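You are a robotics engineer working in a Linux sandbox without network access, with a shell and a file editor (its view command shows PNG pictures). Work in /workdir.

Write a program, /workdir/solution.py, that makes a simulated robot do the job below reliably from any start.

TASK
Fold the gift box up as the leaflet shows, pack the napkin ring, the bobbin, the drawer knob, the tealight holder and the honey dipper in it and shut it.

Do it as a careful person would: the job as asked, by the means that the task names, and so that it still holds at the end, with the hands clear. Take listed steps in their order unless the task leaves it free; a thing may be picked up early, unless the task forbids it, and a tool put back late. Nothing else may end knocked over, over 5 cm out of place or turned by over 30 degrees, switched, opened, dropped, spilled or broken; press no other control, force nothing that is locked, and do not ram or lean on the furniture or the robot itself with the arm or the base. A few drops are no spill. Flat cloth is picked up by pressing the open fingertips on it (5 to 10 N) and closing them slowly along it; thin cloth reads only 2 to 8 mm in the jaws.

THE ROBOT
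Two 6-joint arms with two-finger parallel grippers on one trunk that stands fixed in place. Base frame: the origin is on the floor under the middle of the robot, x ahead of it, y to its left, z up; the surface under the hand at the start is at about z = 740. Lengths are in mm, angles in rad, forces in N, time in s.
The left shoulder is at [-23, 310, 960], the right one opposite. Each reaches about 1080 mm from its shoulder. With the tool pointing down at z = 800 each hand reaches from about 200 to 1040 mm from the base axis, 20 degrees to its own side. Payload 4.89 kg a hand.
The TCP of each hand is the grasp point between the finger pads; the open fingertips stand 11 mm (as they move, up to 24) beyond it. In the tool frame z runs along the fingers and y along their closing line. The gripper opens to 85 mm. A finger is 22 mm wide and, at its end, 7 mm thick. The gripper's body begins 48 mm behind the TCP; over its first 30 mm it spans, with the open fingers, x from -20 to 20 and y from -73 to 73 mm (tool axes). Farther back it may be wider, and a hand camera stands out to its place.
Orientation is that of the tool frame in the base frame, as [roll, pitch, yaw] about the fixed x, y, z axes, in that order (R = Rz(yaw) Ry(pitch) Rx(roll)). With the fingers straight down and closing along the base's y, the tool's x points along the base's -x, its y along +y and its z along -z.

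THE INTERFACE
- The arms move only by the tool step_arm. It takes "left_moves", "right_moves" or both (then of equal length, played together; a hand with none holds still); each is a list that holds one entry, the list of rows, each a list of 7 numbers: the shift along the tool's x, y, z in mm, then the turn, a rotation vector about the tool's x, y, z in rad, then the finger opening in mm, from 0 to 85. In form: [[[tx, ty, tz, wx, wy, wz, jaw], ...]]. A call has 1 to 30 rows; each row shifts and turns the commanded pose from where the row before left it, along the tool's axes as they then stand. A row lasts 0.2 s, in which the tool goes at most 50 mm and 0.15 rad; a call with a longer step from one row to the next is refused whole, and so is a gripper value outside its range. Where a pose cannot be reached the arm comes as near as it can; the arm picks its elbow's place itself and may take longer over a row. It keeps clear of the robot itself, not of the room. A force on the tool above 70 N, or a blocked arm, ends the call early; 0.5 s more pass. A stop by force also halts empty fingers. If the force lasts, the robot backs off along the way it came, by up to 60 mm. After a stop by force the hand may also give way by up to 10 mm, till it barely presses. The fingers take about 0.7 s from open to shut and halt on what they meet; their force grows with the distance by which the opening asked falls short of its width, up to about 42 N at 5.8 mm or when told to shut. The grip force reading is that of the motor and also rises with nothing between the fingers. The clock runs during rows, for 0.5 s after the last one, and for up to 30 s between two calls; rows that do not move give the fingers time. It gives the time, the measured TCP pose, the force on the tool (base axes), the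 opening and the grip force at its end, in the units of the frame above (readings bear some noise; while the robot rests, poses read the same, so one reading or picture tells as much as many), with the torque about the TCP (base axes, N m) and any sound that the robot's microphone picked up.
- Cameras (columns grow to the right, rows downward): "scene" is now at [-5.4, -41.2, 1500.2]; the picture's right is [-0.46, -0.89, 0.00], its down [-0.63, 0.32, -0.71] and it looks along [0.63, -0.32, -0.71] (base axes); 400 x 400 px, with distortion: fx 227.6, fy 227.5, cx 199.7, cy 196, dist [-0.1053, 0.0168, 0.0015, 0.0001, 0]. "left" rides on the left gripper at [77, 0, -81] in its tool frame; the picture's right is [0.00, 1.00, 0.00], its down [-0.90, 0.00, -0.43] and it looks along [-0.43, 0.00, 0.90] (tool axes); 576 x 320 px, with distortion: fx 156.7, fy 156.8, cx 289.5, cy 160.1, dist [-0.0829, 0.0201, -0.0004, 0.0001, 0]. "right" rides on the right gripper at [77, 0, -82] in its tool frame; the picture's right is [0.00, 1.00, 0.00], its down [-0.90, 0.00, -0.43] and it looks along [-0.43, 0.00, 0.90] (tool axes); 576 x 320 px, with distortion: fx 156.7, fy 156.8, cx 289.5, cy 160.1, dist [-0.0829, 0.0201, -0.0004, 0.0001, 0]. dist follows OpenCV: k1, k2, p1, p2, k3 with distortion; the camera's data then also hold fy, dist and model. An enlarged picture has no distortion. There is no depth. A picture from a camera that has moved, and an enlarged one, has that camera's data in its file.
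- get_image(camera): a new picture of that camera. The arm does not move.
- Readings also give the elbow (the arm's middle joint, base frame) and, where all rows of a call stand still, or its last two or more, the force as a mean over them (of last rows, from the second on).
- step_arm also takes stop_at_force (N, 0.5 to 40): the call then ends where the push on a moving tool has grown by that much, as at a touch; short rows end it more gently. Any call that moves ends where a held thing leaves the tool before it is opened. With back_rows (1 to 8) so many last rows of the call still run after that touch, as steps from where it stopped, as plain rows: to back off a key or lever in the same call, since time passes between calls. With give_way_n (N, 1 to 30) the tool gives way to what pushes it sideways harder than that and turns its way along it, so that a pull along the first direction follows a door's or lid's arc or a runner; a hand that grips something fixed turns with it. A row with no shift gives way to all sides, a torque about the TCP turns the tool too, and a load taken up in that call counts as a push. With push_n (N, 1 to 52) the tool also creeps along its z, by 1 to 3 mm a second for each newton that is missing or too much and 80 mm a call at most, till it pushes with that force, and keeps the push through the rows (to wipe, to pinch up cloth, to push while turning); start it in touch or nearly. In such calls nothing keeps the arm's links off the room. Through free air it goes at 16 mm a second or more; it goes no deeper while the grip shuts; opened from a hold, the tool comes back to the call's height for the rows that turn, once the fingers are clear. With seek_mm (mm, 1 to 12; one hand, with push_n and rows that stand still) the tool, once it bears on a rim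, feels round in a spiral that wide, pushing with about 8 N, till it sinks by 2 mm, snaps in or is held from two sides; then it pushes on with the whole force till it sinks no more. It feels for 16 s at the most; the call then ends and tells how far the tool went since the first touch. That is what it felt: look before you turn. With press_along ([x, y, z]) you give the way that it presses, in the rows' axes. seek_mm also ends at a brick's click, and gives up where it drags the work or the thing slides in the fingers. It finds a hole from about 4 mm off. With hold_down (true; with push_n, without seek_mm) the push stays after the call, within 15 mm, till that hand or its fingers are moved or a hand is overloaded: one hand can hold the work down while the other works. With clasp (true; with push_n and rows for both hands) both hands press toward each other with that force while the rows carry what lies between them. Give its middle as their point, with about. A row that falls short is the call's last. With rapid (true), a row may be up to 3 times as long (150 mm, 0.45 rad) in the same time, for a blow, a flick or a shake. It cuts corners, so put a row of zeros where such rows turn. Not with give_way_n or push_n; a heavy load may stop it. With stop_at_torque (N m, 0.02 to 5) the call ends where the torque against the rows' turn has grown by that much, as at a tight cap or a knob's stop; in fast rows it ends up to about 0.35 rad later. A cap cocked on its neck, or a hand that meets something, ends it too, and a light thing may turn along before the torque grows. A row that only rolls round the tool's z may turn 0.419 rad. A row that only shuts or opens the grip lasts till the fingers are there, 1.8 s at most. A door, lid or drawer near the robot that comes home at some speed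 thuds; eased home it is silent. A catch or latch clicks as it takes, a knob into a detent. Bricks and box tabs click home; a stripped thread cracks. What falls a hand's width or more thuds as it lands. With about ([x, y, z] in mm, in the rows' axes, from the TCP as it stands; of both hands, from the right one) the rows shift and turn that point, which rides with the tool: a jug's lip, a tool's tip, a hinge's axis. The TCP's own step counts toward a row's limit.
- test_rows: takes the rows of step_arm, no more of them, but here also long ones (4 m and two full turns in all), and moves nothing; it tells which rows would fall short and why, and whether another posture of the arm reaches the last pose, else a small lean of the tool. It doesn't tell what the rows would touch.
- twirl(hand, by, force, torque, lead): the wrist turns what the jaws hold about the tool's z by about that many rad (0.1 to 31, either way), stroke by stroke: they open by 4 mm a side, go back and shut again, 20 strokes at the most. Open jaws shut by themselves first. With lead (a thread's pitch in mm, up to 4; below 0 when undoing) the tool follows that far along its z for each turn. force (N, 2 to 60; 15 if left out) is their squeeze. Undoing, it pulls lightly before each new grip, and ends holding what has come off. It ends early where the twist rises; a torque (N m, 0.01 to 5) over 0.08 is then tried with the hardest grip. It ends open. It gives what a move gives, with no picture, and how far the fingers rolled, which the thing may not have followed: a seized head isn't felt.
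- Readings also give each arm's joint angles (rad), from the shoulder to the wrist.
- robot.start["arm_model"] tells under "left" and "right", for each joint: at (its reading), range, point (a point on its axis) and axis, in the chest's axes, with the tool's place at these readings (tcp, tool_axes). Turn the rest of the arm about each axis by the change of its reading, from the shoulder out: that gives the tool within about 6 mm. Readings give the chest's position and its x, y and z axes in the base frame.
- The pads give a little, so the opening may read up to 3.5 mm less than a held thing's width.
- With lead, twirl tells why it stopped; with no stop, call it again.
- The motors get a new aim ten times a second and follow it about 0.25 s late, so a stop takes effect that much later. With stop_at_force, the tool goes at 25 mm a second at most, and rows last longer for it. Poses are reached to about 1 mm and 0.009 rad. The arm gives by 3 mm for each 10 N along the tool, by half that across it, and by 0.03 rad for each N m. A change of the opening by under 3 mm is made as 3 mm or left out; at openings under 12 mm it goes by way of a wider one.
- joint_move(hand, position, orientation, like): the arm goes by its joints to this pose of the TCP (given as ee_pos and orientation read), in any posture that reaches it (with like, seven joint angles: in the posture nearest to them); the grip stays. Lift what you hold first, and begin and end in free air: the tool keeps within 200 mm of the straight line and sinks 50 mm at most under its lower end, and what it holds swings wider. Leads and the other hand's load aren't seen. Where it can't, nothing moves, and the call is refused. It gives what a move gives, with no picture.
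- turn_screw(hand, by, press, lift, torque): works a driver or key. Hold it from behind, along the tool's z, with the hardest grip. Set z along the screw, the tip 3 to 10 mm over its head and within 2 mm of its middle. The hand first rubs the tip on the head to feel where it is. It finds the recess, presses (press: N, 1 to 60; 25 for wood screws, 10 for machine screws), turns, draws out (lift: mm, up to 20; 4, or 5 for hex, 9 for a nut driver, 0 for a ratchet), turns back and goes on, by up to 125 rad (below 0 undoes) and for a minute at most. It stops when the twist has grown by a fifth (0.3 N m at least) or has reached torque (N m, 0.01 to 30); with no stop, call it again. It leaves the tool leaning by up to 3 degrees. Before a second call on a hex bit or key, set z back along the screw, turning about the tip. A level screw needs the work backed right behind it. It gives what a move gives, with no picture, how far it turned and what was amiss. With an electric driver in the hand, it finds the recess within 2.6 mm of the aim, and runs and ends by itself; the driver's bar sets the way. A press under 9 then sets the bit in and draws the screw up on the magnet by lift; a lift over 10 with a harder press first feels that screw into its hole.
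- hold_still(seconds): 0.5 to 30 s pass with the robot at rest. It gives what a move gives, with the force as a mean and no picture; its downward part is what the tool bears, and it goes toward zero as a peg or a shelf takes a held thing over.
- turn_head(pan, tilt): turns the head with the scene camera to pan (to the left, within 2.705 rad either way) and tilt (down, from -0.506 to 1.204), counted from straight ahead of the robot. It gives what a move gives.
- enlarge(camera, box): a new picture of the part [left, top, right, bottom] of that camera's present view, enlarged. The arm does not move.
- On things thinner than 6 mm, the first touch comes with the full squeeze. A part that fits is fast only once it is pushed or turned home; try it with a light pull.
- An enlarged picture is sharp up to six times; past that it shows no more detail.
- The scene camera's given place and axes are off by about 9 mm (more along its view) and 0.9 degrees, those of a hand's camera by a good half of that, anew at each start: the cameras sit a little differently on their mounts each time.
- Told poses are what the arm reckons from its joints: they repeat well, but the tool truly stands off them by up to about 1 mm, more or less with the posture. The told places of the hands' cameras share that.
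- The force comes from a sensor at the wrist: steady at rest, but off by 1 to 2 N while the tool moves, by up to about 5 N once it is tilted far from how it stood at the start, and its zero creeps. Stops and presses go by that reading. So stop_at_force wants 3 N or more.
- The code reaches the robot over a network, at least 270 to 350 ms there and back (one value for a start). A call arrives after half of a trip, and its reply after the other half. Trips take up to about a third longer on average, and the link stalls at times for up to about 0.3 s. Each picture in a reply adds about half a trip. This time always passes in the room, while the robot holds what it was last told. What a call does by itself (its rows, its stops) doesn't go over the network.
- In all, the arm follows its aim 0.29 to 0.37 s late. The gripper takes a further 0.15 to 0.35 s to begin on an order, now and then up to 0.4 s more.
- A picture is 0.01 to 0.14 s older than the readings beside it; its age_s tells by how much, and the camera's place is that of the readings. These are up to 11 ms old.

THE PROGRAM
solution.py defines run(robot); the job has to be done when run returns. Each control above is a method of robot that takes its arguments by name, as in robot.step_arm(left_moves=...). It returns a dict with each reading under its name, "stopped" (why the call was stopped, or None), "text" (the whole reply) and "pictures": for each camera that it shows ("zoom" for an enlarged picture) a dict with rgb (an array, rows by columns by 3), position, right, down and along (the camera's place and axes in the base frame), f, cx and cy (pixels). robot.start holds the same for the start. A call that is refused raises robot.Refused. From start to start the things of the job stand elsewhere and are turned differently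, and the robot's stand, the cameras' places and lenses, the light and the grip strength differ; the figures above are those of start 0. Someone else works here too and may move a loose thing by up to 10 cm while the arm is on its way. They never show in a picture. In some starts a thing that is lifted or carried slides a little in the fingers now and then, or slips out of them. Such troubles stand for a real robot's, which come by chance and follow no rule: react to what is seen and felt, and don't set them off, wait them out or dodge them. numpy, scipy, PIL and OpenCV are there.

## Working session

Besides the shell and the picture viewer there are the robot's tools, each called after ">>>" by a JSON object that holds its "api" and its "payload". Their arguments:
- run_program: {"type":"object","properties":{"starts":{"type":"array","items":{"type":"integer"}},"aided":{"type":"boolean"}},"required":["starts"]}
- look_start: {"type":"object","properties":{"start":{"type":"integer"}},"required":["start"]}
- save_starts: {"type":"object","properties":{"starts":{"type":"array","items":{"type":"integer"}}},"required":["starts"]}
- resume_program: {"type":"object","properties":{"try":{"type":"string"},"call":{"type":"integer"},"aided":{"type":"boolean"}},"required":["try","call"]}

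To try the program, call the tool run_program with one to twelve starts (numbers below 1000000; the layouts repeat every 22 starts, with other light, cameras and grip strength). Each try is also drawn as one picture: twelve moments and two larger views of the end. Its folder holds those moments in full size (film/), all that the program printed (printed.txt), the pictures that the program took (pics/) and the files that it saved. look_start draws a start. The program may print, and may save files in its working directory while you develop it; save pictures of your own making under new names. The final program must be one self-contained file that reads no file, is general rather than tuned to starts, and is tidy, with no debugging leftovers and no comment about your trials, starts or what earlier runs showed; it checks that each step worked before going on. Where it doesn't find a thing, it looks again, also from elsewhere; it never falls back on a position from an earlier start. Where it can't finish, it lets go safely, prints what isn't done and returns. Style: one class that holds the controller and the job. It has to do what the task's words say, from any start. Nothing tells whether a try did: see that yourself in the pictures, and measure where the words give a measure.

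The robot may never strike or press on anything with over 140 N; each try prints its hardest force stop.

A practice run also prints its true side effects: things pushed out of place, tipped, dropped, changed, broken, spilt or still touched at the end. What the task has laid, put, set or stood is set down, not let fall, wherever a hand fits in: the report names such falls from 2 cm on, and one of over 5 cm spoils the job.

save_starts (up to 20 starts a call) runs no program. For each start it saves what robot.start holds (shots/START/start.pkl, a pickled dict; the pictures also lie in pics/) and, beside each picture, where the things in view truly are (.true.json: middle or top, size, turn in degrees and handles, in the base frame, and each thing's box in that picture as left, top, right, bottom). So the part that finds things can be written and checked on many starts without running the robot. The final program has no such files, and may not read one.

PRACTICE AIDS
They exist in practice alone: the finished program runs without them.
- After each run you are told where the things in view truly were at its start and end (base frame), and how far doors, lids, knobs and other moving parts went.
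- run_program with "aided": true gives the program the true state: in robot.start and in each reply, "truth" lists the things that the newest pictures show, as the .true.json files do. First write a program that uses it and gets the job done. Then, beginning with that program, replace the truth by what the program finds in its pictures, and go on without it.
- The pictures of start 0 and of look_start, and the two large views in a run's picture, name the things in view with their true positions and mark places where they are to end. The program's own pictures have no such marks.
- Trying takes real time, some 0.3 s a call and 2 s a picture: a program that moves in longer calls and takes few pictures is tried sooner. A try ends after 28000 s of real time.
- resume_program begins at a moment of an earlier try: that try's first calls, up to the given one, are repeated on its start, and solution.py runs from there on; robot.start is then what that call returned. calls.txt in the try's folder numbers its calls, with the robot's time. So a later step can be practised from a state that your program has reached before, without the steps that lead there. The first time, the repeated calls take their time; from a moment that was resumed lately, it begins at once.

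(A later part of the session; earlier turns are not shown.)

```bash
cd /workdir/src; cat c_fold.py d_move.py x26.py dev.py go.sh mk.sh
```

```text
    # ----- folding -----

    def prise(self, hand, crease, width, axes, push):
        """Lifts a flat panel by friction on its edge, so that it stays a little way up; returns its crease as felt."""
        point, out, _ = crease
        at = functools.partial(beside, crease, axes)
        self.stroke(hand, (40, at(width + 7, 12)), (8, at(width + 7, 3)))
        on_table = self.overhang(point + width * out) < -5 and self.stroke(hand, (1.5, at(width + 7, -7)), stop_at_force=3)
        floor = self.pose(hand)[0][2] - TIP - point[2] - 1.2 if on_table else -0.8
        self.S('floor %.1f' % floor)
        for _ in range(4):
            short = push / 3
            self.stroke(hand, (10, at(width + 6, floor)), (4, at(width - short, floor)))
            short += np.clip((push - self.force(hand) @ out) / 1.7, -5, 8)
            self.stroke(hand, (3, at(width - short, floor)))
            self.S('push')
            error = (self.pose(hand)[0] - crease[0]) @ out - 9 - width
            crease, short = (crease[0] + error * out, out, UP), short + error
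            at = functools.partial(beside, crease, axes)
            self.stroke(hand, (20, *[at((width - short) * cos(a), floor + (width - 0.7 * short) * sin(a))
                                     for a in (4, 10, 17, 25, 34, 45)]))
            self.S('t45')
            lifted = self.force(hand) @ out > 0.25 * push
            self.stroke(hand, (12, at(0.75 * width, 0.6 * width), at(width + 4, 0.3 * width), at(width + 4, 1)))
            self.S('rest')
            if lifted:
                return crease
        raise Trouble("a panel could not be lifted off the table")

    def overhang(self, point):
        """How far a place stands out over the table's front edge."""
        normal, offset = self.edge
        return offset - normal @ (self.origin + self.axes @ point)

    def fold_panel(self, name, top, dwell, spots):
        """Raises a side, a wing or the flap and folds it over to the angle top, from where it springs back."""
        width, push = (48.1, 23) if "side" in name else (40.3, 28)
        radius, sweeps = width - 11, [{name: 90}, {name: 140}]
        creases = [crease_of(name, along=along) for along in (0, -35, 35)]
        hanging = [crease for crease in creases if self.overhang(crease[0] + width * crease[1]) > 22]
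        if hanging:
            def from_below(option):
                crease, axes = option
                start = touching(crease[0] + crease[1] * (width + 16) - 14 * UP, axes, UP - crease[1])
                return [hover(start), start, *pushing(crease, radius, (60, top - 15), axes)]
            options = [(crease, leaning(heading_of(crease[1]) + swing, 35, spin))
                       for crease, swing, spin in itertools.product(hanging, (0, 30, -30), (180, 0, 90, -90))]
            hand, (crease, axes) = self.set_up(from_below, options, spots, 45, sweeps)
            start = from_below((crease, axes))[1]
            legs = [(35, start), (10, shifted(start, -24 * crease[1])), (8, *pushing(crease, radius, range(0, 90, 11), axes))]
        else:
            def from_above(option):
                return [beside(*option, width + 7, 75), beside(*option, width + 7, 0), *pushing(option[0], radius, (90, top), option[1])]
            options = [(crease, tool_axes(-UP, x=way * crease[1])) for crease in creases for way in (1, -1)]
            hand, (crease, axes) = self.set_up(from_above, options, spots, 48, sweeps)
            if self.folds[name] < 12:
                crease = self.prise(hand, crease, width, axes, push)
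            at = functools.partial(beside, crease, axes)
            legs = [(30, at(width + 4, 1)), (6, *[at(width * cos(a) - 5, width * (sin(a) - 0.3)) for a in (19, 28, 37, 46, 55)]),
                    (8, at(0.3 * width, 0.85 * radius))]
        self.stroke(hand, *legs, (8, *pushing(crease, radius, [*range(90, top, 11), top], axes)))
        self.S('top')
        if dwell:
            self.call("hold_still", seconds=dwell)
        back = pushing(crease, radius, range(top - 20, 50, -20), axes)
        self.stroke(hand, (16, *back), (30, hover(back[-1], 90)))
        self.S('back')
        ears = {ear: -42 for ear in PANELS if PANELS[ear][0] == name}
        self.inspect({name: 0.53 * top, **ears}, 340 if "flap" in name else crease_of(name)[0][1])

    def fold_ear(self, name, top):
        """Leans the side out so that its ear swings clear of the card below, creases the ear and sets the side square."""
        point, out, _ = crease_of(name)
        corner, inward = np.sign(point) * [96.5, 98, 0], -np.sign(point) * X
        first = int(min(self.folds[name], 0)) - 20

        def swung(way, angle):
            normal = cos(angle) * inward - sin(angle) * out
            lean, high = np.interp(angle, [0, 100, 150], [12, 20, 0]), np.interp(angle, [0, 120], [8, 18])
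            axes = tool_axes(sin(lean) * normal - cos(lean) * UP, x=way * inward)
            return pushing((corner + high * UP, out, inward), 42, [angle], axes)[0]

        def poses(way):
            inside = touching(corner - 70 * out + 22 * inward + 30 * UP, tool_axes(-UP, x=way * inward), -inward)
            return [hover(inside), inside, *[swung(way, a) for a in (first, 45, 90, 130, top)]]
        spots = [(x, -np.sign(point[1]) * y) for x in (-40, 0, 40) for y in (0, 35, 70)]
        hand, way = self.set_up(poses, (1, -1), spots, 35, [{name: 90}, {name: 140}])
        inside, outside = poses(way)[1:3]
        self.stroke(hand, (30, inside), (7, shifted(inside, -26 * inward)), (20, inside), (45, hover(inside), hover(outside)),
                    (35, outside), (14, *[swung(way, a) for a in (*range(first + 15, top, 18), top)]))
        self.S('top')
        back = [swung(way, a) for a in np.linspace(top - 20, 0.55 * top - 25, 4)]
        away = touching(corner - 28 * out - 20 * inward + 34 * UP, inside[1], inward)
        self.stroke(hand, (20, *back), (45, hover(back[-1]), hover(away)), (35, away), (7, shifted(away, 20.5 * inward)),
                    (20, away), (45, hover(away)))
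        self.S('off')
        self.inspect({name: 0.55 * top, PANELS[name][0]: 90}, 0)

    def raise_front_wall(self):
        """Lifts the front wall by the inner wall's edge, stands it up and bends its top over."""
        point, out, _ = crease_of("front wall")

        def poses(axes):
            return [beside((point, out), axes, *place) for place in ((108, 75), (108, 0), (0, 85), (-40, 35))]
        hand, axes = self.set_up(poses, [tool_axes(-UP, x=way * out) for way in (1, -1)], REAR_SPOTS, 40)
        point = self.prise(hand, (point + 50 * out, out, UP), 51, axes, 21)[0] - 50 * out
        at = functools.partial(beside, (point, out), axes)
        by_edge = [at(95 * cos(a), 95 * sin(a) - np.interp(a, [5, 30, 60], [9, 10, 14])) for a in (5, 8, 11, *range(15, 56, 5))]
        by_face = [at(radius * cos(a), radius * sin(a)) for a, radius in ((58, 85), (68, 86), (78, 87), (88, 88), (98, 88))]
        self.stroke(hand, (8, *by_edge), (10, *by_face, at(-3, 68))); self.S('up')
        over = [at(-radius * sin(a), 47.8 + radius * cos(a)) for a, radius in ((20, 21), (40, 21), (58, 23), (68, 30), (75, 37), (85, 41))]
        down = [at(-22 - radius * sin(a), 47.8 + radius * cos(a)) for a, radius in ((95, 20), (110, 21), (125, 22), (140, 23))]
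        self.stroke(hand, (4, *over)); self.S('over')
        self.stroke(hand, (3, *down)); self.S('down')
        self.call("hold_still", seconds=4)
        self.stroke(hand, (14, at(-42, 50), at(-20, 70), at(10, 90), at(30, 115))); self.S('off')
        self.folds.update({"wall top": 57, "inner wall": 28})
        self.inspect({"front wall": 52}, -100)

    def roll_inner_wall(self):
        """Takes the front wall between the fingers, rolls the inner wall down and presses its tabs home."""
        point, out, _ = crease_of("front wall")

        def astride(way, far, high, lean, jaw):
            across, along = UP * sin(lean) - out * cos(lean), -out * sin(lean) - UP * cos(lean)
            return point + out * far + UP * high + across * jaw / 2 - along * tip_length(jaw), tool_axes(along, y=way * across), jaw

        def nipping(way, inside, high, lean):
            jaw = (inside + 1) / cos(lean) if lean > 0 else (inside + 1) * cos(lean) + (high - 48.5) * sin(lean)
            return astride(way, jaw * cos(lean) - inside, high - jaw * sin(lean), lean, jaw)

        def rolled(way, angle):
            return nipping(way, 6.7 + 36 * sin(angle) - 1.5 * cos(angle), 48.5 + 36 * cos(angle) + 1.5 * sin(angle),
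                           np.interp(angle, [70, 150], [40, -10]))

        def poses(way):
            return [astride(way, 80, 80, 40, 85), astride(way, 34, 23, 40, 85), rolled(way, 70), rolled(way, 150)]
        hand, way = self.set_up(poses, (1, -1), REAR_SPOTS, 42)
        clicks = self.clicks
        self.stroke(hand, (20, astride(way, 48, 30, 40, 85)),
                    (8, *[astride(way, *place, 40, 85) for place in ((34, 23), (24, 26), (12, 33), (1, 38))]),
                    (4, astride(way, 1, 42, 40, 72), astride(way, 1, 42, 40, 60), astride(way, 1, 40, 40, 55)))
        self.S('on')
        self.stroke(hand, (4, *[rolled(way, a) for a in range(70, 151, 8)]))
        self.S('rolled')
        self.call("hold_still", seconds=2)
        nips = [nipping(way, inside, 22.5 - 0.18 * inside, -10) for inside in (22, 18, 14, 10, 7)]
        self.stroke(hand, (4, *nips, *[(*nips[-1][:2], 0)] * 3)); self.S('nipped')
        sheared = [(*nipping(way, 7, 22 + 0.25 * (lean + 10), lean)[:2], 0) for lean in (-13, -16, -19)]
        self.stroke(hand, (2, *sheared, sheared[-1])); self.S('sheared')
        jaw = self.reading[hand + "_opening"] + 1
        eased = [(*nipping(way, 11 + 0.2 * lean, 20, lean)[:2], jaw) for lean in (-19, -19, *range(-19, -7, 1 if self.clicks == clicks else 4))]
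        wide = (*nipping(way, 8, 20, 0)[:2], 30)
        top = touching(np.array([0, -97.5, 50]), wide[1])
        self.stroke(hand, (2, *eased), (4, wide, wide)); self.S('open')
        self.stroke(hand, (25, hover(wide, 66), *[hover(top, 66)] * 4), (8, shifted(top, 4 * UP)), (2, shifted(top, -8 * UP)))
        self.S('pressed')
        self.stroke(hand, (15, hover(top, 90)))
        self.S('off')
        self.folds.update(dict.fromkeys(("wall top", "inner wall", "right front ear", "left front ear"), 90))
        self.inspect({"front wall": 90}, 0)
        return self.clicks - clicks

    def raise_lid(self):
        """Takes the lid by a wing and stands it up, which creases the back wall, and eases it back to where it rests."""
        def pinch(option, angle, jaw, back=0):
            name, way, slant = option
            side, bend = np.sign(PANELS[name][1][0]), 12 * min(1, angle / 25)
            rotation, shift = panel_frames({**self.folds, "back wall": angle - bend, "lid": bend})[name]
            axes = rotation @ tool_axes(-side * cos(slant) * X - sin(slant) * Y, y=way * UP)
            return rotation @ [side * 124, min(300, 370 - 1.5 * slant), CARD / 2] + shift - back * axes[:, 2], axes, jaw

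        def poses(option):
            return [pinch(option, 0, 30, 70), *[pinch(option, a, 30) for a in (0, 35, 70, 102)]]
        options = list(itertools.product(("right lid wing", "left lid wing"), (1, -1), (45, 30, 15, 60)))
        hand, option = self.set_up(poses, options, FRONT_SPOTS, 25, [{"back wall": 50}, {"back wall": 90, "lid": 12}], lambda option: abs(option[2] - 40) / 6)
        at = functools.partial(pinch, option)
        self.stroke(hand, (30, at(0, 30), at(0, 0), at(0, 0))); self.S('pinched')
        self.stroke(hand, (30, *[at(a, 0) for a in (4, 10, *range(18, 91, 8), 96, 102)])); self.S('up')
        self.call("hold_still", seconds=3)
        self.stroke(hand, (30, *[at(a, 0) for a in range(94, 45, -8)], at(46, 30), at(46, 30), at(46, 30, 70))); self.S('off')
        self.inspect({"back wall": 34}, 0)

    def shut_lid(self):
        """One hand brings the lid over and backs the box; the other tucks the flap in and presses the lid home."""
        def behind(option, angle, radius):
            spin, swing = option
            tilt, steep = np.interp(angle, [60, 130], [45, 30]), max(angle, 45)
            across = upward(180 - tilt)
            axes = turn(across, swing) @ leaning(90, tilt, spin)
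            point = crease_of("back wall")[0] + 47.9 * upward(min(angle, 90)) + 193 * upward(angle) + 1.5 * upward(angle - 90)
            thick = 7 * np.clip(0.5 + 3 * across @ upward(steep + 90), 0, 1)
            return point - (193 - radius) * upward(steep) - (40 + thick) * across - tip_length(80) * axes[:, 2], axes, 80

        def upward(angle):
            return cos(angle) * Y + sin(angle) * UP

        def tucking(axes, lid, angle):
            return pushing(crease_of("lid flap", {"back wall": 90, "lid": lid}), 20, [angle], axes)[0]

        def backing(axes):
            return touching(np.array([0, -104, 40]), axes, Y)

        def pressing(axes, y, z):
            return touching(np.array([0, y, z]), axes)
        self.let_go()
        low = min(24, self.folds["back wall"] - 10)
        backs = list(itertools.product((90, -90), (0, 20, -20, 35, -35)))
        fronts = [turn(Y, swing) @ leaning(270, 30, spin) for spin, swing in itertools.product((0, 180), (0, 20, -20, 35, -35))]
        back_ways = [[shifted(behind(option, low, 165), 60 * Y + 90 * UP), shifted(behind(option, low, 165), 60 * Y),
                      *[behind(option, *step) for step in ((low, 165), (60, 165), (105, 165), (108, 65), (164, 69))]] for option in backs]
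        front_ways = [[hover(backing(axes), 90), backing(axes), tucking(axes, 72, 50), pressing(axes, -75, 50)] for axes in fronts]

        def move():
            scores = []
            for hand in HANDS:
                for a, b in itertools.product(self.workable(hand, back_ways), self.workable(OTHER[hand], front_ways)):
                    room = min(a[2], b[2], gaps(a[1][:, None], RADII, b[1][None], RADII).min())
                    if room > 0:
                        scores.append((min(room, 24) - 0.2 * (abs(backs[a[0]][1]) + 100 * abs(fronts[b[0]][0, 2])) - a[3] - b[3], hand, a[0], b[0]))
            if not scores:
                raise Trouble("the two hands find no room to shut the lid")
            _, hand, back, front = max(scores)
            self.note = (hand, backs[back], front, max(scores)[0]); self.S('shut %s' % (self.note,))
            self.travel({hand: back_ways[back][0], OTHER[hand]: front_ways[front][0]})
            return hand, back, front
        hand, back, front = self.approach(move)
        other, axes, at = OTHER[hand], fronts[front], functools.partial(behind, backs[back])
        self.stroke(other, (30, backing(axes)))
        self.stroke(hand, (25, *back_ways[back][1:3], *[at(a, 165) for a in range(33, 106, 9)]),
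                    (14, *[at(*step) for step in ((108, 65), (117, 65), (126, 65), (135, 66), (145, 67), (155, 68), (162, 69))]),
                    (6, at(164, 69)))
< truncated lines 234-343 >
...of(self, field, name, centre, heading):
        """The least value of a map of distances under a thing at this place in the box's frame."""
        ends, radius = capsule_of(name, centre, heading)
        return sample(field, cell_of(np.linspace(*ends, 3) @ self.axes.T + self.origin)[None]).min() - radius

    def clear_zone(self, zone):
        """Moves the things that lie in or near a zone of the table to free places out of it."""
        apart, inland = distance_from(zone), distance_from(~self.top)

        def places(name):
            centre, heading = self.thing(name)
            found = []
            for dx, dy in sorted(itertools.product(range(-400, 401, 25), repeat=2), key=np.linalg.norm):
                place = centre + [dx, dy, 0]
                angles = [a for a in heading + np.arange(0, 360, 45) if self.least_of(apart, name, place, a) > 52
                          and self.least_of(inland, name, place, a) > 25 and self.gap_to_others(name, place, a) > 30]
                if angles:
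                    found.append((place, angles, np.hypot(dx, dy) / 40))
                if len(found) == 25:
                    break
            return found
        for _ in range(10):
            gap, name = min((self.least_of(apart, name, *self.thing(name)), name) for name in self.things)
            if gap > 38:
                return
            self.carry(name, functools.partial(places, name))
        raise Trouble("the things could not be moved off the blank")

    def blank_moves(self):
        """Drags and swings that bring the blank square to the table's edge, with its left panels over it.

        Each is its kind, a shift or a turn about a pivot, and the blank's places on the way.
        """
        normal, offset = self.edge
        along = np.cross(UP, normal)
        handy = -135 - 140 * normal[1]
        origin, axes, moves = self.origin, self.axes, []

        def allowed(places):
            overlap = [(footprint({}, *place) * (self.clutter < 12)).sum() for place in places]
            return max(overlap) <= overlap[0] + 15 and (places[-1][0] + 75 * places[-1][1][:, 1]) @ normal - offset > 58
        for _ in range(8):
            front, rear = ((origin + y * axes[:, 1]) @ normal - offset - 88 for y in (-100, 286))
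            slide = np.clip(origin @ along, handy - 12, handy + 12) - origin @ along
            square = abs(front - rear) < 16
            inward = -(front + rear) / 2 if square else -min(front, rear)
            options = [("drag", shift, [(origin + k * shift, axes) for k in (0, 0.3, 0.6, 1)])
                       for shift in (inward * normal + slide * along, inward * normal, slide * along, inward * normal / 2)
                       if abs(shift @ normal) > (7 if square else 20) or abs(shift @ along) > 15]
            if not square:
                pivot, skew = (286 if front > rear else -100), wrapped(heading_of(normal) - heading_of(axes[:, 0]))
                for angle in np.clip(skew, -24, 24) * np.array([1, 0.5]):
                    turned = [turn(UP, k * angle) @ axes for k in (0, 0.3, 0.6, 1)]
                    options.append(("swing", (pivot, angle), [(origin + pivot * (axes - new)[:, 1], new) for new in turned]))
            move = next((option for option in options if allowed(option[2])), None)
            if move is None:
                break
            moves.append(move)
            origin, axes = move[2][-1]
        return moves

    def work_alone(self, ways, costs):
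        """Takes a hand to the start of one of the ways; returns the hand and that way."""
        def move():
            hand, index = self.choose(ways, costs, obstacles=self.obstacles())
            self.travel({hand: ways[index][0], OTHER[hand]: self.resting(OTHER[hand])})
            return hand, ways[index]
        return self.approach(move)

    def drag_blank(self, shift):
        """Presses a finger on the base and drags the blank; the finger slides on by about a quarter."""
        shift = shift @ self.axes * min(1, 260 / np.linalg.norm(shift))
        angles = list(itertools.product(range(0, 360, 30), (0, 20, 35), (0, 180)))
        ways = [[touching(k * shift + z * UP, leaning(*a)) for k, z in ((-0.12, 80), (-0.12, 5), (1.12, 5), (1.12, 80))] for a in angles]
        hand, way = self.work_alone(ways, [a[1] / 6 for a in angles])
        self.stroke(hand, (30, shifted(way[1], 10 * UP)), (8, way[1]))
        self.press(hand, 12)
        along = [float(v) for v in -UP @ self.aim[hand][1]]
        self.stroke(hand, (10, shifted(self.aimed(hand), way[2][0] - way[1][0])), push_n=12, press_along=along)
        self.resync(hand)
        self.stroke(hand, (25, hover(self.aimed(hand), 80)))
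        self.origin = self.origin + self.axes @ shift

    def swing_blank(self, pivot, angle):
        """Pushes one end of the blank sideways by its edge, so that it turns about a point near the other end."""
        edge, centre = np.array([142.7, -120, 0] if pivot > 0 else [132.2, 300, 0]), pivot * Y

        def at(axes, turned, gap, height):
            rotation = turn(UP, turned)
            place, axes, _ = touching(centre + rotation @ (edge + gap * X - centre), rotation @ axes, -rotation[:, 0])
            return hover((place - 20 * UP, axes, 0), height)
        turns = [turn(X, lean) @ tool_axes(-UP, x=way * X) for lean in (0, 20, -20) for way in (1, -1)]
        ways = [[at(axes, 0, 12, 80), at(axes, 0, 12, 4), at(axes, angle, 0, 4), at(axes, angle, 10, 80)] for axes in turns]
        hand, way = self.work_alone(ways, [20 * abs(axes[1, 2]) for axes in turns])
        axes = way[0][1]
        self.stroke(hand, (30, at(axes, 0, 12, 14)), (8, way[1]))
        self.stroke(hand, (1.5, at(axes, 0, 12, -6)), stop_at_force=3)
        floor = self.pose(hand)[0][2] - at(axes, 0, 12, 0)[0][2] + 0.4
        self.stroke(hand, (8, at(axes, 0, 10, floor), *[at(axes, a, 0, floor) for a in np.linspace(0, angle, 6)], at(axes, angle, 8, 6)), (30, way[3]))
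        self.origin, self.axes = self.origin + self.axes @ (centre - turn(UP, angle) @ centre), turn(UP, angle) @ self.axes

    def place_blank(self):
        """Clears the things out of the way and brings the blank to where both hands can work on it."""
        for _ in range(10):
            moves = self.blank_moves()
            self.S('moves %s' % [m[:2] for m in moves])
            places = [(self.origin, self.axes)] + [place for move in moves for place in move[2]]
            self.clear_zone(np.max([footprint({}, *place) for place in places], 0))
            if not moves:
                return
            kind, amount, _ = moves[0]
            self.drag_blank(amount) if kind == "drag" else self.swing_blank(*amount)
            self.inspect()

    def is_packed(self, name, centre, heading, margin=0):
        ends, radius = capsule_of(name, centre, heading)
        return (np.abs(ends[:, :2] - [0, 4]) + radius + margin < [85, 84]).all()

    def pack(self, name):
        """Sets a thing down in the box, clear of the others and of where the wings and the flap will come down."""
        def places():
            found = []
            for dx, dy in sorted(itertools.product(range(-120, 121, 12), repeat=2), key=np.linalg.norm):
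                place = np.array([SLOTS[name][0] + dx, SLOTS[name][1] + dy, CARD + 13])
                angles = [a for a in range(0, 360, 30) if self.is_packed(name, place, a, 8) and self.gap_to_others(name, place, a) > 5]
                if angles:
                    found.append((place, angles, np.hypot(dx, dy) / 3))
            return found[:40]
        for _ in range(5):
            if self.is_packed(name, *self.thing(name)):
                return
            self.carry(name, places)
        raise Trouble(f"the {name} is not in the box")
def steps(s):
    yield 'survey', s.survey
    yield 'place', s.place_blank
    for n in ('right side','left side'): yield n, lambda: s.fold_panel(n,176,10,BASE_SPOTS)
    for n in ('right front ear','left front ear','right back ear','left back ear'): yield n, lambda: s.fold_ear(n,145 if 'front' in n else 162)
    yield 'front', s.raise_front_wall
    yield 'roll', lambda: log('clicks',s.roll_inner_wall())
    yield 'RW', lambda: s.fold_panel('right lid wing',180,1,LID_SPOTS)
    yield 'flap', lambda: s.fold_panel('lid flap',135,0,LID_SPOTS)
    yield 'LW', lambda: s.fold_panel('left lid wing',180,1,LID_SPOTS)
    yield 'raise', s.raise_lid
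    yield 'empty', s.peer
    for n in THINGS: yield n, lambda: s.pack(n)
    yield 'shut', s.shut_lid
def run(robot):
    extra='left_ee_pos' not in robot.start
    if extra: robot.start=robot.hold_still(seconds=0.5)
    s=Dev(robot); go=FROM is None
    if FROM: s.restore(BLOB); s.ncall=NCALL+extra
    try:
        for label,f in steps(s):
            go=go or label==FROM
            if go: s.mark(label); f()
            if label==UNTIL: break
        s.mark('end'); s.let_go(); s.travel({h:s.resting(h) for h in HANDS}); s.call('get_image',camera='scene'); s.shown={}; s.S('final')
    except Exception: log(traceback.format_exc())
import builtins, pickle, time, traceback, os
np.set_printoptions(precision=1,suppress=True,linewidth=220,legacy='1.25')
_LOG=open('log.txt','w')
def log(*a): builtins.print(*a,file=_LOG,flush=True)
SHORT={n:''.join(w[0] for w in n.split()).upper() if ' ' in n else n for n in PANELS}
SHORT.update({'lid flap':'flap','right lid wing':'RW','left lid wing':'LW'})
PIV={'left side':(-96.5,0),'right side':(96.5,0),'back wall':(0,101.7),'front wall':(0,-101.7),'lid':(0,149.6),'lid flap':(0,342.6),'left lid wing':(-92,246.5),'right lid wing':(92,246.5),'wall top':(0,-149.5),'inner wall':(0,-156.2)}
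STATE=('origin','axes','folds','aim','holder','mounts','edge','top','clutter','things','clicks','true')
CHEAT=True; TAB=True
class Dev(GiftBoxJob):
    ncall=0; note=0; nview=0
    def __init__(s,robot):
        s.truth={}; s.true={}; s.tp=None; s.shown={}; super().__init__(robot); s.take(robot.start)
    def take(s,r):
        T={t['name']:t for t in r.get('truth') or []}; s.truth.update(T)
        for t in T.values():
            if 'now' in t: s.true[t['name'][9:]]=t['now']
        if 'gift box' in T:
            g=T['gift box']; F=panel_frames(s.true); P=[(0,0)]; Q=[g['centre'][:2]]
            for n,p in PIV.items():
                if 'gift box '+n in T: R,t=F[n]; P.append((R@[*p,1.5]+t)[:2]); Q.append(T['gift box '+n]['pivot'][:2])
            P=np.array(P,float);Q=np.array(Q,float); a=g['yaw']
            if len(P)>=4:
                p=P-P.mean(0);q=Q-Q.mean(0); a=np.degrees(np.arctan2((p[:,0]*q[:,1]-p[:,1]*q[:,0]).sum(),(p*q).sum()))
            B=turn(UP,a); s.tp=np.r_[Q.mean(0)-B[:2,:2]@P.mean(0),740],a,g['tilt']
    def call(s,control,**a):
        r=super().call(control,**a); s.take(r); s.ncall+=1
        ex=[l[:300] for l in r['text'].split('\n') if l and not l.startswith(('left_','right_','chest','head','time_s','left joints','right joints'))]
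        ex=[l for l in ex if 'the force on the tool changed' not in l or 'heard' in l]
        if ex and control in('step_arm','hold_still'): log('   !',r.get('time_s'),*ex)
        return r
    def look(s,camera):
        v=super().look(camera); v['id']=s.ncall
        pickle.dump({'view':{**v,'rgb':v['rgb'].round().astype('u1'),'clear':np.packbits(v['clear'])},'true':dict(s.true),'tp':s.tp,'truth':dict(s.truth),**{k:getattr(s,k) for k in ('origin','axes','folds','mounts','things')}},open('v%03d.pkl'%s.ncall,'wb'))
        return v
    def off(s):
        return 'd%s %.1f'%(((s.tp[0]-s.origin)@s.axes)[:2],wrapped(s.tp[1]-heading_of(s.axes[:,0])))+(' tilt%d'%s.tp[2] if s.tp[2] else '') if s.tp else ''
    def S(s,tag):
        o=['%-8s'%tag,'#%d'%s.ncall,s.reading['time_s']]
        for h in HANDS:
            if h==s.holder: o+=['hold%.0f'%s.force(h)[2]]
            elif s.pose(h)[0][2]<260: o+=[h[0].upper(),s.pose(h)[0],'F',s.force(h).round().astype(int),'j%.0f'%s.reading[h+'_opening']]
        o+=[s.off(),' '.join('%s=%.0f'%(SHORT[k],v) for k,v in s.true.items() if abs(v-s.shown.get(k,0))>1.5)]
        if s.true.get('wall top',0)+s.true.get('inner wall',0)>130 and TAB:
            R,t=panel_frames(s.true)['inner wall']; o+=['tab',(R@[0,-204.9,1.5]+t)[1:]+[101.7,0]]
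        s.shown.update({k:v for k,v in s.true.items() if abs(v-s.shown.get(k,0))>1.5})
        log(*o)
    def fit_box(s,views,loose=(),calibrate=False):
        ok=super().fit_box(views,loose,calibrate)
        log('   fit',[v['id'] for v in views],'ok' if ok else 'FAILED',*s.note[:2],s.off(),*['%s %.0f(%.0f)+-%.1f'%(SHORT[n],s.folds[n],s.true.get(n,-999),d) for n,d in zip(loose,s.note[2])],'|',*['%s %.0f(%.0f)'%(SHORT[n],s.folds[n],v) for n,v in s.true.items() if abs(v-s.folds[n])>4 and n not in loose])
        return ok
    def plan(s,*a,**k):
        t=time.process_time(); r=super().plan(*a,**k)
        d='keep'
        if r[2]:
            z=r[2][1][:,2]; d='spot %s az %.0f tilt %.0f'%(contact(r[2])[:2],heading_of(-z)%360,np.degrees(np.arccos(-z[2])))
        log('plan',r[0],r[1],d,'room %.0f'%s.note,'cpu %.1f'%(time.process_time()-t)); return r
    def find_things(s,names,views=()):
        super().find_things(names,views); log('   found',*[(n[:6],(s.things[n][0]-s.truth[n]['centre'])[:2]) for n in names if n in s.truth])
    def inspect(s,guesses=(),y=80):
        super().inspect(guesses,y)
        bad={n:v for n,v in s.true.items() if abs(v-s.folds[n])>10 and n in guesses}
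        if bad and CHEAT: log('   WRONG',{n:(round(s.folds[n]),v) for n,v in bad.items()}); s.folds.update(bad)
    def mark(s,label):
        log('== %s  #%d t=%.0f cpu=%.0f'%(label,s.ncall,s.reading['time_s'],time.process_time()))
        pickle.dump({k:getattr(s,k) for k in STATE}|{'top':None if s.top is None else np.packbits(s.top),'clutter':None if s.top is None else s.clutter.clip(-300,300).astype('i2')},open('s%03d.pkl'%s.ncall,'wb'))
    def restore(s,blob):
        import base64,zlib
        s.__dict__.update(pickle.loads(zlib.decompress(base64.b64decode(blob)))); s.shown=dict(s.true)
        if s.top is not None: s.top=np.unpackbits(s.top)[:s.clutter.size].reshape(s.clutter.shape)>0; s.clutter=s.clutter.astype('f4')
#!/bin/bash
# go.sh xfile [run label] [until]: builds solution.py; with run+label it resumes from that mark
cd /workdir/src
python3 - "$@" <<'PY'
import sys,re,zlib,base64
a=sys.argv[1:]+[None]*4
x,run,label,until=a[:4]
o='FROM=None;UNTIL=%r\n'%(until or None)
if run and run!='-':
    m=[l for l in open('/workdir/runs/%s/log.txt'%run) if l.startswith('== %s  '%label)][-1]
    n=int(re.search(r'#(\d+)',m)[1])
    o='FROM=%r;UNTIL=%r;NCALL=%d\nBLOB=%r\n'%(label,until or None,n,base64.b64encode(zlib.compress(open('/workdir/runs/%s/s%03d.pkl'%(run,n),'rb').read())))
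    print('resume',run,'call',n)
open('/tmp/opt.py','w').write(o)
PY
./mk.sh /tmp/opt.py $1
#!/bin/bash
cd /workdir/src; cat a_head.py a_see.py b_motion.py $(ls c_*.py d_*.py e_*.py 2>/dev/null) dev.py "$@" > /workdir/solution.py; python3 -m py_compile /workdir/solution.py
```

```bash
cd /workdir/src; cat a_see.py c_eyes.py
```

```text
AROUND = unit([p for p in itertools.product((-1, 0, 1), repeat=3) if any(p)])


def camera_pose(view, mount):
    return view["place"] + view["axes"] @ mount[:3], view["axes"] @ Rotation.from_rotvec(mount[3:]).as_matrix()


def project(view, mount, points):
    """Columns and rows at which points show in a picture."""
    place, axes = camera_pose(view, mount)
    local = (points - place) @ axes
    return view["f"] * local[..., :2] / np.maximum(local[..., 2:], 5) + view["centre"]


def sample(image, pixels, border=0):
    pixels = np.clip(pixels, -1e4, 1e4).astype(np.float32)
    return cv2.remap(image, pixels[..., 0], pixels[..., 1], cv2.INTER_LINEAR, borderValue=border)


def shadow(view, mount, solids, scale=1):
    """The part of a picture that convex solids, given by their corners, cover."""
    place, axes = camera_pose(view, mount)
    mask = np.zeros(np.multiply(view["rgb"].shape[:2], scale), np.uint8)
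    for corners in solids:
        corners = corners[(corners - place) @ axes[:, 2] > 12]
        if len(corners) > 2:
            pixels = (project(view, mount, corners) + 0.5) * scale - 0.5
            cv2.fillConvexPoly(mask, cv2.convexHull(np.round(8 * pixels).astype(np.int32)), 1, shift=3)
    return mask


def warmth(rgb):
    """How far toward the brown of card and wood each pixel's colour lies; the table and the floor are at or below 0."""
    return (rgb[..., 0] - rgb[..., 2]) / (rgb.sum(-1) + 30)


def panel_solids(frames):
    return [np.vstack([outline_of(name, frames, z) for z in (0, CARD)]) for name in PANELS]


@functools.cache
def rim_points():
    """Points along the edges of both faces of each panel: its index, the point, and a point just further on."""
    rows = []
    for index, (*_, outline) in enumerate(PANELS.values()):
        for (a, b), z in itertools.product(zip(np.array(outline), np.roll(outline, 1, 0)), (0, CARD)):
            count = int(np.linalg.norm(b - a) / 4)
            for k in (np.arange(count) + 0.5) / max(count, 1):
                rows.append([index, *(a + k * (b - a)), z, *(a + k * (b - a) + unit(b - a)), z])
    rows = np.array(rows)
    return rows[:, 0].astype(int), rows[:, 1:4], rows[:, 4:]


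def placed(frames, panels, points):
    rotations, shifts = (np.array([frames[name][k] for name in PANELS])[panels] for k in (0, 1))
    return np.einsum("nij,nj->ni", rotations, points) + shifts


def match_outline(view, mount, frames, reach):
    """Pairs points on the box's outline with the card's edge, sought up to reach pixels off.

    Returns their indices among the rim points, outward normals and edge pixels, and how many points were sought.
    """
    panels, points, further = rim_points()
    pixels = project(view, mount, placed(frames, panels, points))
    along = project(view, mount, placed(frames, panels, further)) - pixels
    normals = unit(along[:, ::-1] * [1, -1] + 1e-9)
    cover = shadow(view, mount, panel_solids(frames), 3)

    def covered(offsets):
        return sample(cover, 3 * (pixels[:, None] + normals[:, None] * np.reshape(offsets, (-1, 1))) + 1, 1) > 0
    normals[covered([1.5])[:, 0]] *= -1
    keep = ~covered([0.6, 1.5, 3, 5]).any(1) & covered([-0.8, -1.5]).all(1) & (np.linalg.norm(along, axis=1) > 0.15)
    keep &= sample(view["clear"], pixels[:, None] + normals[:, None] * np.c_[[-3, 0, 3]]).all(1)
    index, pixels, normals = np.flatnonzero(keep), pixels[keep], normals[keep]
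    if not len(index):
        return index, normals, pixels, 0
    steps = np.arange(-reach - 2, reach + 2.1, 0.5)
    lines = pixels[:, None] + normals[:, None] * steps[:, None]
    colours, clear = sample(view["rgb"], lines), sample(view["clear"], lines)
    brown, warm = colours[..., 0] - colours[..., 2], warmth(colours)
    fall = brown[:, 2:-6] - brown[:, 6:-2]
    valid = (warm[:, :-8] - warm[:, 8:] > 0.07) & (warm[:, :-8] > 0.08) & (warm[:, 8:] < 0.09) & (clear[:, :-8] & clear[:, 8:] > 0)
    steps = steps[4:-4]
    peak = np.where(valid, fall * (1.3 - np.abs(steps) / reach), 0).argmax(1)
    near = np.abs(np.arange(len(steps)) - peak[:, None]) <= 4
    weights = np.maximum(fall - 0.5 * (fall * near).max(1, keepdims=True), 0) * near
    found = valid.any(1) & (weights.sum(1) > 0)
    offsets = (weights[found] @ steps) / weights[found].sum(1)
    return index[found], normals[found], pixels[found] + normals[found] * offsets[:, None], len(index)


CELL = 4.0
GRID = np.stack(np.meshgrid(np.arange(0, 1500, CELL), np.arange(-1100, 1100, CELL), indexing="ij"), -1)


def cell_of(points):
    """Column and row of level places on maps of the table."""
    return (np.asarray(points)[..., 1::-1] - GRID[0, 0, ::-1]) / CELL


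def overhead(view, mount, height):
    """A picture laid onto the level plane at that height: its colours, and where the robot is not in the way."""
    points = np.dstack([GRID, np.full(GRID.shape[:2], height)])
    pixels = project(view, mount, points)
    colours = sample(view["rgb"], pixels)
    steep = np.linalg.norm(GRID - view["place"][:2], axis=-1) < 2.2 * (view["place"][2] - height)
    return colours, (sample(view["clear"], pixels) > 0) & (colours.sum(-1) > 110) & steep


def footprint(folds, origin, axes, eye=None):
    """The cells of the table that the box covers, from above or as seen from eye."""
    mask = np.zeros(GRID.shape[:2], np.uint8)
    for corners in panel_solids(panel_frames(folds)):
        corners = corners @ axes.T + origin
        if eye is not None:
            corners = eye + (corners - eye) * (eye[2] - origin[2]) / np.maximum(eye[2] - corners[:, 2:], 50)
        cv2.fillConvexPoly(mask, cv2.convexHull(np.round(cell_of(corners)).astype(np.int32)), 1)
    return mask


def disc(radius):
    return cv2.getStructuringElement(cv2.MORPH_ELLIPSE, (2 * int(radius / CELL) + 1,) * 2)


def distance_from(mask):
    return CELL * cv2.distanceTransform((mask == 0).astype(np.uint8), cv2.DIST_L2, 5)


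def search_box(views, mounts, folds, origin, headings):
    """Where the box, thought to be near origin, fits the pictures best: the share that agrees, origin and heading."""
    votes = []
    for view in views:
        colours, seen = overhead(view, mounts[view["camera"]], origin[2])
        votes.append(np.pad(np.clip((warmth(colours) - 0.07) * 25, -1, 1) * seen, 120))
    column, row = np.round(cell_of(origin)).astype(int)
    best = (-np.inf,)
    for heading in headings:
        scores, total = 0, 0
        for view, vote in zip(views, votes):
            shape = np.pad(footprint(folds, origin, turn(UP, heading), view["place"]), 120)[row:row + 241, column:column + 241]
            stencil = np.where(shape, 1.0, -1.0 * (distance_from(shape) < 40)).astype(np.float32)
            scores, total = scores + cv2.matchTemplate(vote, stencil, cv2.TM_CCORR), total + np.abs(stencil).sum()
        best = max(best, (scores.max() / total, heading, *np.unravel_index(scores.argmax(), scores.shape)))
    return best[0], np.r_[GRID[best[2:]], origin[2]], best[1]


def bare_table(maps, near):
    """For each map how much each cell looks like the table's top, from 0 to 1, its colour taken around near."""
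    looks = []
    for colours, seen in maps:
        weight = cv2.GaussianBlur(seen.astype(np.float32), (0, 0), 1.2)
        tint = cv2.GaussianBlur(warmth(colours) * seen, (0, 0), 1.2) / np.maximum(weight, 0.01)
        around = tint[near & seen & (tint < 0.06)]
        if len(around) > 300:
            looks.append(np.where(weight > 0.9, np.clip(1 - (tint - np.percentile(around, 30)) / 0.04, 0, 1), np.nan))
    return np.array(looks)


def strongest_edge(looks, skip, headings):
    """The straight line along which the table most clearly begins: its inward normal and offset."""
    slopes = np.stack(np.gradient(looks, axis=(1, 2)), -1)
    slopes = np.nansum(slopes, 0) / np.maximum(np.isfinite(slopes).sum(0), 1)
    strong = (np.linalg.norm(slopes, axis=-1) > 0.06) & ~skip
    best = (0,)
    for heading in headings:
        normal = np.array([cos(heading), sin(heading)])
        votes = np.bincount(np.round(GRID[strong] @ normal / 2 + 1000).astype(int), slopes[strong] @ normal)
        votes = np.convolve(votes, [1, 2, 3, 4, 3, 2, 1], "same")
        best = max(best, (votes.max(), heading, 2.0 * (votes.argmax() - 1000)))
    return np.array([cos(best[1]), sin(best[1]), 0]), best[2]


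def smoothed(values, weights, sigma):
    weights = weights.astype(np.float32)
    return cv2.GaussianBlur(values * weights, (0, 0), sigma) / np.maximum(cv2.GaussianBlur(weights, (0, 0), sigma), 1e-4)


def wood_in(view, mount, frames):
    """The pixels of a picture that show wood rather than the table or the card."""
    tint, light = warmth(view["rgb"]), view["rgb"].sum(-1)
    card = shadow(view, mount, panel_solids(frames))
    clear = view["clear"] > 0
    inner = (cv2.erode(card, np.ones((7, 7))) > 0) & clear & (light > 110)
    wood = tint > np.percentile(tint[clear & (light > 110)], 10) + 0.09
    if inner.sum() > 200:
        plain = inner & (np.abs(tint - np.median(tint[inner])) < 0.025)
        for _ in range(2):
            usual = smoothed(light, plain, 14)
            plain &= light < 1.12 * usual
        unlike = (tint > np.median(tint[inner]) + 0.04) | (light > 1.17 * usual) | (light < 0.45 * usual)
        wood &= unlike | (cv2.dilate(card, np.ones((7, 7))) == 0)
    return wood


def wooden_things(views, mounts, frames, height, area):
    """What shows as wood at that height within an area of the table: centre, length, width, heading and colour of each."""
    corner, size = GRID[area].min(0) - 40, np.ptp(GRID[area], axis=0) + 80
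    grid = corner + np.stack(np.meshgrid(np.arange(0, size[0], 1.5), np.arange(0, size[1], 1.5), indexing="ij"), -1)
    points = np.dstack([grid, np.full(grid.shape[:2], height)])
    votes, seen, colours = 0, 0, 0
    for view in views:
        mount = mounts[view["camera"]]
        pixels, sight = project(view, mount, points), points - view["place"]
        weight = sample(view["clear"], pixels) * unit(sight)[..., 2] ** 2 / np.linalg.norm(sight, axis=-1)
        wood = cv2.morphologyEx(wood_in(view, mount, frames).astype(np.uint8), cv2.MORPH_CLOSE, np.ones((3, 3)))
        votes, seen = votes + weight * sample(wood.astype(np.float32), pixels), seen + weight
        colours = colours + weight[..., None] * sample(view["rgb"], pixels)
    mask, allowed = (votes > 0.6 * seen).astype(np.uint8), sample(area.astype(np.uint8), cell_of(grid))
    cut = cv2.dilate((seen == 0).astype(np.uint8), np.ones((5, 5)))
    mask = cv2.morphologyEx(mask, cv2.MORPH_OPEN, cv2.getStructuringElement(cv2.MORPH_ELLIPSE, (3, 3)))
    patches = []
    for contour in cv2.findContours(mask, cv2.RETR_EXTERNAL, cv2.CHAIN_APPROX_NONE)[0]:
        rows, columns = contour[:, 0, 1], contour[:, 0, 0]
        centre, sides, angle = cv2.minAreaRect(grid[rows, columns].astype(np.float32))
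        if 24 < max(sides) < 150 and 12 < min(sides) < 75 and allowed[rows, columns].mean() > 0.8 and cut[rows, columns].mean() < 0.1:
            inside = cv2.drawContours(np.zeros_like(mask), [contour], -1, 1, -1) > 0
            patches.append({"centre": np.array(centre), "length": max(sides) + 1.5, "width": min(sides) + 1.5,
                            "heading": angle + 90 * (sides[1] > sides[0]), "colour": np.median(colours[inside] / seen[inside, None], 0)})
    return patches


def unlikeness(name, patch):
    """How much a patch differs from a thing in size and colour; under 1 is a good likeness."""
    length, width, light, tint = THINGS[name]
    return np.linalg.norm([(patch["length"] - length - 7) / 16, (patch["width"] - width - 2) / 12,
                           np.log(patch["colour"].sum() / light) / 0.5, (warmth(patch["colour"]) - tint) / 0.12])


def capsule_of(name, centre, heading):
    """The ends and radius of a capsule around a thing, in the frame of its centre."""
    length, width = THINGS[name][:2]
    return centre + np.outer([-0.5, 0.5], (length - width) * level(heading)), width / 2

    # ----- seeing -----

    def look(self, camera):
        """A picture with its camera's place, and the part of it that the arms leave clear."""
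        picture = self.call("enlarge", camera=camera, box=FRAMING[camera])["pictures"]["zoom"]
        view = {"camera": camera, "rgb": cv2.GaussianBlur(picture["rgb"].astype(np.float32), (0, 0), 0.7),
                "place": np.array(picture["position"]), "f": picture["f"], "centre": np.array([picture["cx"], picture["cy"]]),
                "axes": np.column_stack([picture[key] for key in ("right", "down", "along")])}
        solids = []
        for hand in HANDS:
            ends = arm_shape(hand, self.joints(hand), self.aim[hand][2] and self.reading[hand + "_opening"])[2][0]
            first = FINGERS - 2 if hand == camera else 0
            solids += [(pair[:, None] + (radius + 4) * AROUND).reshape(-1, 3) for pair, radius in zip(ends[first:], RADII[first:])]
        view["clear"] = 1 - shadow(view, self.mounts[camera], solids)
        return view

    def view_of(self, target, distance, sight=-UP, wide=None, hands=HANDS):
        """Takes a hand to where its camera sees target, as nearly as can be along sight, and looks."""
        poses = [(target - distance * axes @ SIGHT - axes @ CAMERA, axes, 85) for axes in LOOKING]
        costs = np.array([np.degrees(np.arccos(min(1, pose[1] @ SIGHT @ unit(sight)))) / 5 for pose in poses])
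        costs += 0 if wide is None else np.array([4 - 4 * pose[1][:, 1] @ wide for pose in poses])
        found, obstacles = [], self.obstacles()
        for hand in hands:
            q, shapes, room = self.postures(hand, poses, obstacles)
            room = np.minimum(room, shapes[:, FINGERS:, 0, 2].min(1) - self.origin[2] - 50)
            effort = np.abs(q - self.joints(hand)).max(1)
            found += [(costs[k] + effort[k], hand, k) for k in np.flatnonzero(room > 18)]
        for _, hand, k in sorted(found)[:6]:
            try:
                self.travel({hand: poses[k], OTHER[hand]: self.resting(OTHER[hand])})
                return self.look(hand)
            except Trouble:
                continue
        return None

    def frames(self, folds=None, origin=None, axes=None):
        """The panels' turns and shifts into the base frame."""
        origin, axes = (self.origin, self.axes) if origin is None else (origin, axes)
        return {name: (axes @ rotation, origin + axes @ shift) for name, (rotation, shift) in panel_frames(folds or self.folds).items()}

    def fit_box(self, views, loose=(), calibrate=False):
        """Fits the box's place and loose folds to its outline in the views; keeps them if the outline bears them out."""
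        names = [name for name in PANELS if name in loose or abs(self.folds[name]) > 4]
        cameras = sorted({view["camera"] for view in views})
        spread = np.r_[40, 40, 0.5 if calibrate else 0.01, 8, [8 if name in loose else 2.5 for name in names],
                       np.tile(np.repeat([5, 0.01] if calibrate else [1.3, 0.002], 3), len(cameras))]
        panels, points, _ = rim_points()

        def state(x):
            x = x * spread
            folds = {**self.folds, **{name: self.folds[name] + change for name, change in zip(names, x[4:])}}
            mounts = {**self.mounts, **{c: self.mounts[c] + change for c, change in zip(cameras, x[4 + len(names):].reshape(-1, 6))}}
            return folds, self.origin + x[:3], turn(UP, x[3]) @ self.axes, mounts

        def misses(x):
            *box, mounts = state(x)
            frames = self.frames(*box)
            return np.concatenate([((project(view, mounts[view["camera"]], placed(frames, panels[k], points[k])) - edge) * normals).sum(1)
                                   for view, (k, normals, edge, _) in zip(views, matches)])
        x = np.zeros(len(spread))
        for reach in (14, 8, 4, 3):
            *box, mounts = state(x)
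            matches = [match_outline(view, mounts[view["camera"]], self.frames(*box), reach) for view in views]
            miss = misses(x)
            slopes = np.column_stack([(misses(x + step) - miss) / 1e-3 for step in 1e-3 * np.eye(len(x))])
            for _ in range(5):
                weights = 0.3 / (1 + (miss / (0.25 * reach)) ** 2)
                certainty = slopes.T @ (slopes * weights[:, None]) + np.eye(len(x))
                step = np.linalg.solve(certainty, slopes.T @ (weights * miss) + x)
                x, miss = x - step, miss - slopes @ step
        doubt = spread * np.sqrt(np.diag(np.linalg.inv(certainty)))
        agreed = [(np.abs(part) < 1.3).sum() for part in np.split(miss, np.cumsum([len(m[0]) for m in matches])[:-1])]
        self.note = (list(zip(agreed, [m[3] for m in matches])), doubt[[0, 1, 3]], [doubt[4 + names.index(n)] for n in loose])
        if any(count < 0.55 * m[3] - 12 for count, m in zip(agreed, matches)) or sum(agreed) < 50 or (doubt[[0, 1, 3]] > [3, 3, 0.8]).any():
            return False
        folds, self.origin, self.axes, mounts = state(x)
        self.folds.update({name: folds[name] for name in loose})
        if calibrate:
            self.mounts = mounts
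        return True

    def seek_box(self, views, span):
        """Finds the box afresh in the views, turned by up to span either way."""
        for step in (4, 2):
            headings = heading_of(self.axes[:, 0]) + np.arange(-span, span + 1, step)
            share, origin, heading = search_box(views, self.mounts, self.folds, self.origin, headings)
            if share < 0.25:
                return False
            self.origin, self.axes, span = origin, turn(UP, heading), 4
        return True

    def corners(self):
        return outline_of("base", panel_frames({})) @ self.axes.T + self.origin

    def has_moved(self):
        """Whether the hands' cameras fail to show the box where it is thought to be."""
        place, before = (self.origin, self.axes), self.corners()
        moved = not self.fit_box([self.look(hand) for hand in HANDS]) or np.linalg.norm(self.corners() - before, axis=1).max() > 8
        self.origin, self.axes = place
        return moved

    def inspect(self, guesses=(), y=80):
        """Looks down on the box, that far along it, for its place and the angles of the panels that are guessed."""
        self.let_go()
        for sight, distance in ((-UP, 300), (-UP, 400), (Y - 2 * UP, 380), (X - 2 * UP, 440), (-Y - 2 * UP, 380)):
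            view = self.view_of(y * Y, distance + 60 * (not guesses), sight, Y)
            for afresh in (False, True) * bool(view):
                self.folds.update(guesses)
                if afresh and not self.seek_box([view], 40):
                    break
                if guesses:
                    self.fit_box([view], guesses)
                for name in guesses:
                    self.folds[name] = self.scan_fold(view, name)
                if self.fit_box([view], guesses):
                    return
        raise Trouble("the box is not to be seen")

    def scan_fold(self, view, name):
        """The angle at which a panel best covers the card in a picture; an ear over the flat card shows by its darker face."""
        mount, light = self.mounts[view["camera"]], view["rgb"].sum(-1)
        card = np.clip((warmth(view["rgb"]) - 0.06) * 30, -1, 1) * view["clear"] * (light > 60)
        flat = [solid for other, solid in zip(PANELS, panel_solids(self.frames())) if other != name and np.ptp(solid[:, 2]) < 12]
        dark = np.clip((0.88 - light / cv2.morphologyEx(light + 1, cv2.MORPH_CLOSE, np.ones((25, 25)))) * 12, -1, 1)
        dark *= view["clear"] * shadow(view, mount, flat) * ("ear" in name)

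        def score(angle):
            solids = panel_solids(self.frames({**self.folds, name: angle}))
            own = shadow(view, mount, [solids[list(PANELS).index(name)]])
            return (shadow(view, mount, solids) * card).sum() + (own * dark).sum() - 0.5 * abs(angle - self.folds[name])
        return max(range(-72 if "ear" in name else 0, 130, 3), key=score)

    def survey(self):
        """Finds the blank, learns from it how the cameras sit, and maps the table."""
        self.origin = self.origin + 700 * X
        for pan in (None, 0.0, 0.7, -0.7):
            if pan is not None:
                self.travel({hand: self.resting(hand) for hand in HANDS})
                self.call("turn_head", pan=pan, tilt=0.75)
            glances = [self.look(camera) for camera in ("scene", *HANDS)]
            if not self.seek_box(glances, 180):
                continue
            views = []
            for hand, (y, distance, sight, wide) in itertools.product(HANDS, SURVEY):
                views.append(self.view_of(y * Y, distance, np.array(sight), np.array(wide), [hand]))
            views = [view for view in views if view] + [self.look("scene")]
            if self.seek_box(views, 40) and self.fit_box(views, calibrate=True):
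                self.map_table(views)
                return self.find_things(THINGS, views)
        raise Trouble("the blank is not to be seen")

    def map_table(self, views):
        """Maps the table's front edge, its free top, and how far each place is from other things that stand on it."""
        apart = distance_from(footprint(self.folds, self.origin, self.axes))
        looks = bare_table([overhead(view, self.mounts[view["camera"]], self.origin[2]) for view in views], (apart > 20) & (apart < 150))
        bare = np.nansum(looks, 0) > 0.45 * np.isfinite(looks).sum(0)
        labels = cv2.connectedComponents(cv2.morphologyEx(bare.astype(np.uint8), cv2.MORPH_OPEN, disc(10)) | (apart < 16))[1]
        top = labels == labels[apart == 0][0]
        self.edge = normal, offset = strongest_edge(looks, (apart < 25) | (apart > 400) | (distance_from(top) > 20), np.arange(-80, 80, 0.5))
        depth, along = GRID @ normal[:2] - offset, GRID @ np.cross(UP, normal)[:2]
        beyond = (depth < 8) | (along < np.percentile(along[top & (depth > 30)], 1) + 8)
        free = cv2.morphologyEx((top | beyond).astype(np.uint8), cv2.MORPH_CLOSE, disc(45))
        self.top = (free > 0) & ~beyond
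        self.clutter = distance_from(1 - free) - distance_from(free)

    def spot_things(self, views, area):
        patches = wooden_things(views, self.mounts, self.frames(), self.origin[2] + 13, area)
        return [{**patch, "centre": np.r_[patch["centre"], self.origin[2] + 13]} for patch in patches]

    def find_things(self, names, views=()):
        """Looks over the table until each of these things is found."""
        views = list(views)
        for x, y in ((100, -330), (0, 0), (220, -330), (0, -450), (0, 330), (250, 0), (-100, -330)):
            views += [view for view in [self.view_of(np.array([x, y, 0]), 360)] if view]
            others = [place[0] for name, place in self.things.items() if name not in names]
            patches = [patch for patch in self.spot_things(views, distance_from(self.top) < 20)
                       if all(np.linalg.norm(patch["centre"] - other) > 18 for other in others)]
            costs = np.array([[unlikeness(name, patch) + np.linalg.norm(patch["centre"] - self.origin) / 1000 for patch in patches] for name in names])
            rows, columns = linear_sum_assignment(costs)
            self.note = costs[rows, columns]; self.S('things %s' % self.note)
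            if len(rows) == len(names) and costs[rows, columns].max() < 2.6 + 0.1 * len(views):
                self.things.update({name: (patches[k]["centre"], patches[k]["heading"]) for name, k in zip(names, columns)})
                return
        raise Trouble("not all the things are to be seen")

    def refind(self, name, views, reach=45):
        """Takes a thing's place from close views; returns how far it was from where it was thought to be."""
        centre, heading = self.things[name]
        others = [place[0] for other, place in self.things.items() if other != name]
        patches = [patch for patch in self.spot_things(views, np.linalg.norm(GRID - centre[:2], axis=-1) < reach + THINGS[name][0] / 2 + 12)
                   if all(np.linalg.norm(patch["centre"] - other) > 18 for other in others)]
        costs = [unlikeness(name, patch) + np.linalg.norm(patch["centre"] - centre) / reach for patch in patches]
        self.note = costs
        if min(costs, default=9) > 3:
            return np.inf
        patch = patches[np.argmin(costs)]
        self.things[name] = patch["centre"], patch["heading"]
        return np.linalg.norm(capsule_of(name, *self.things[name])[0][:, None] - capsule_of(name, centre, heading)[0], axis=-1).min(1).max()
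```

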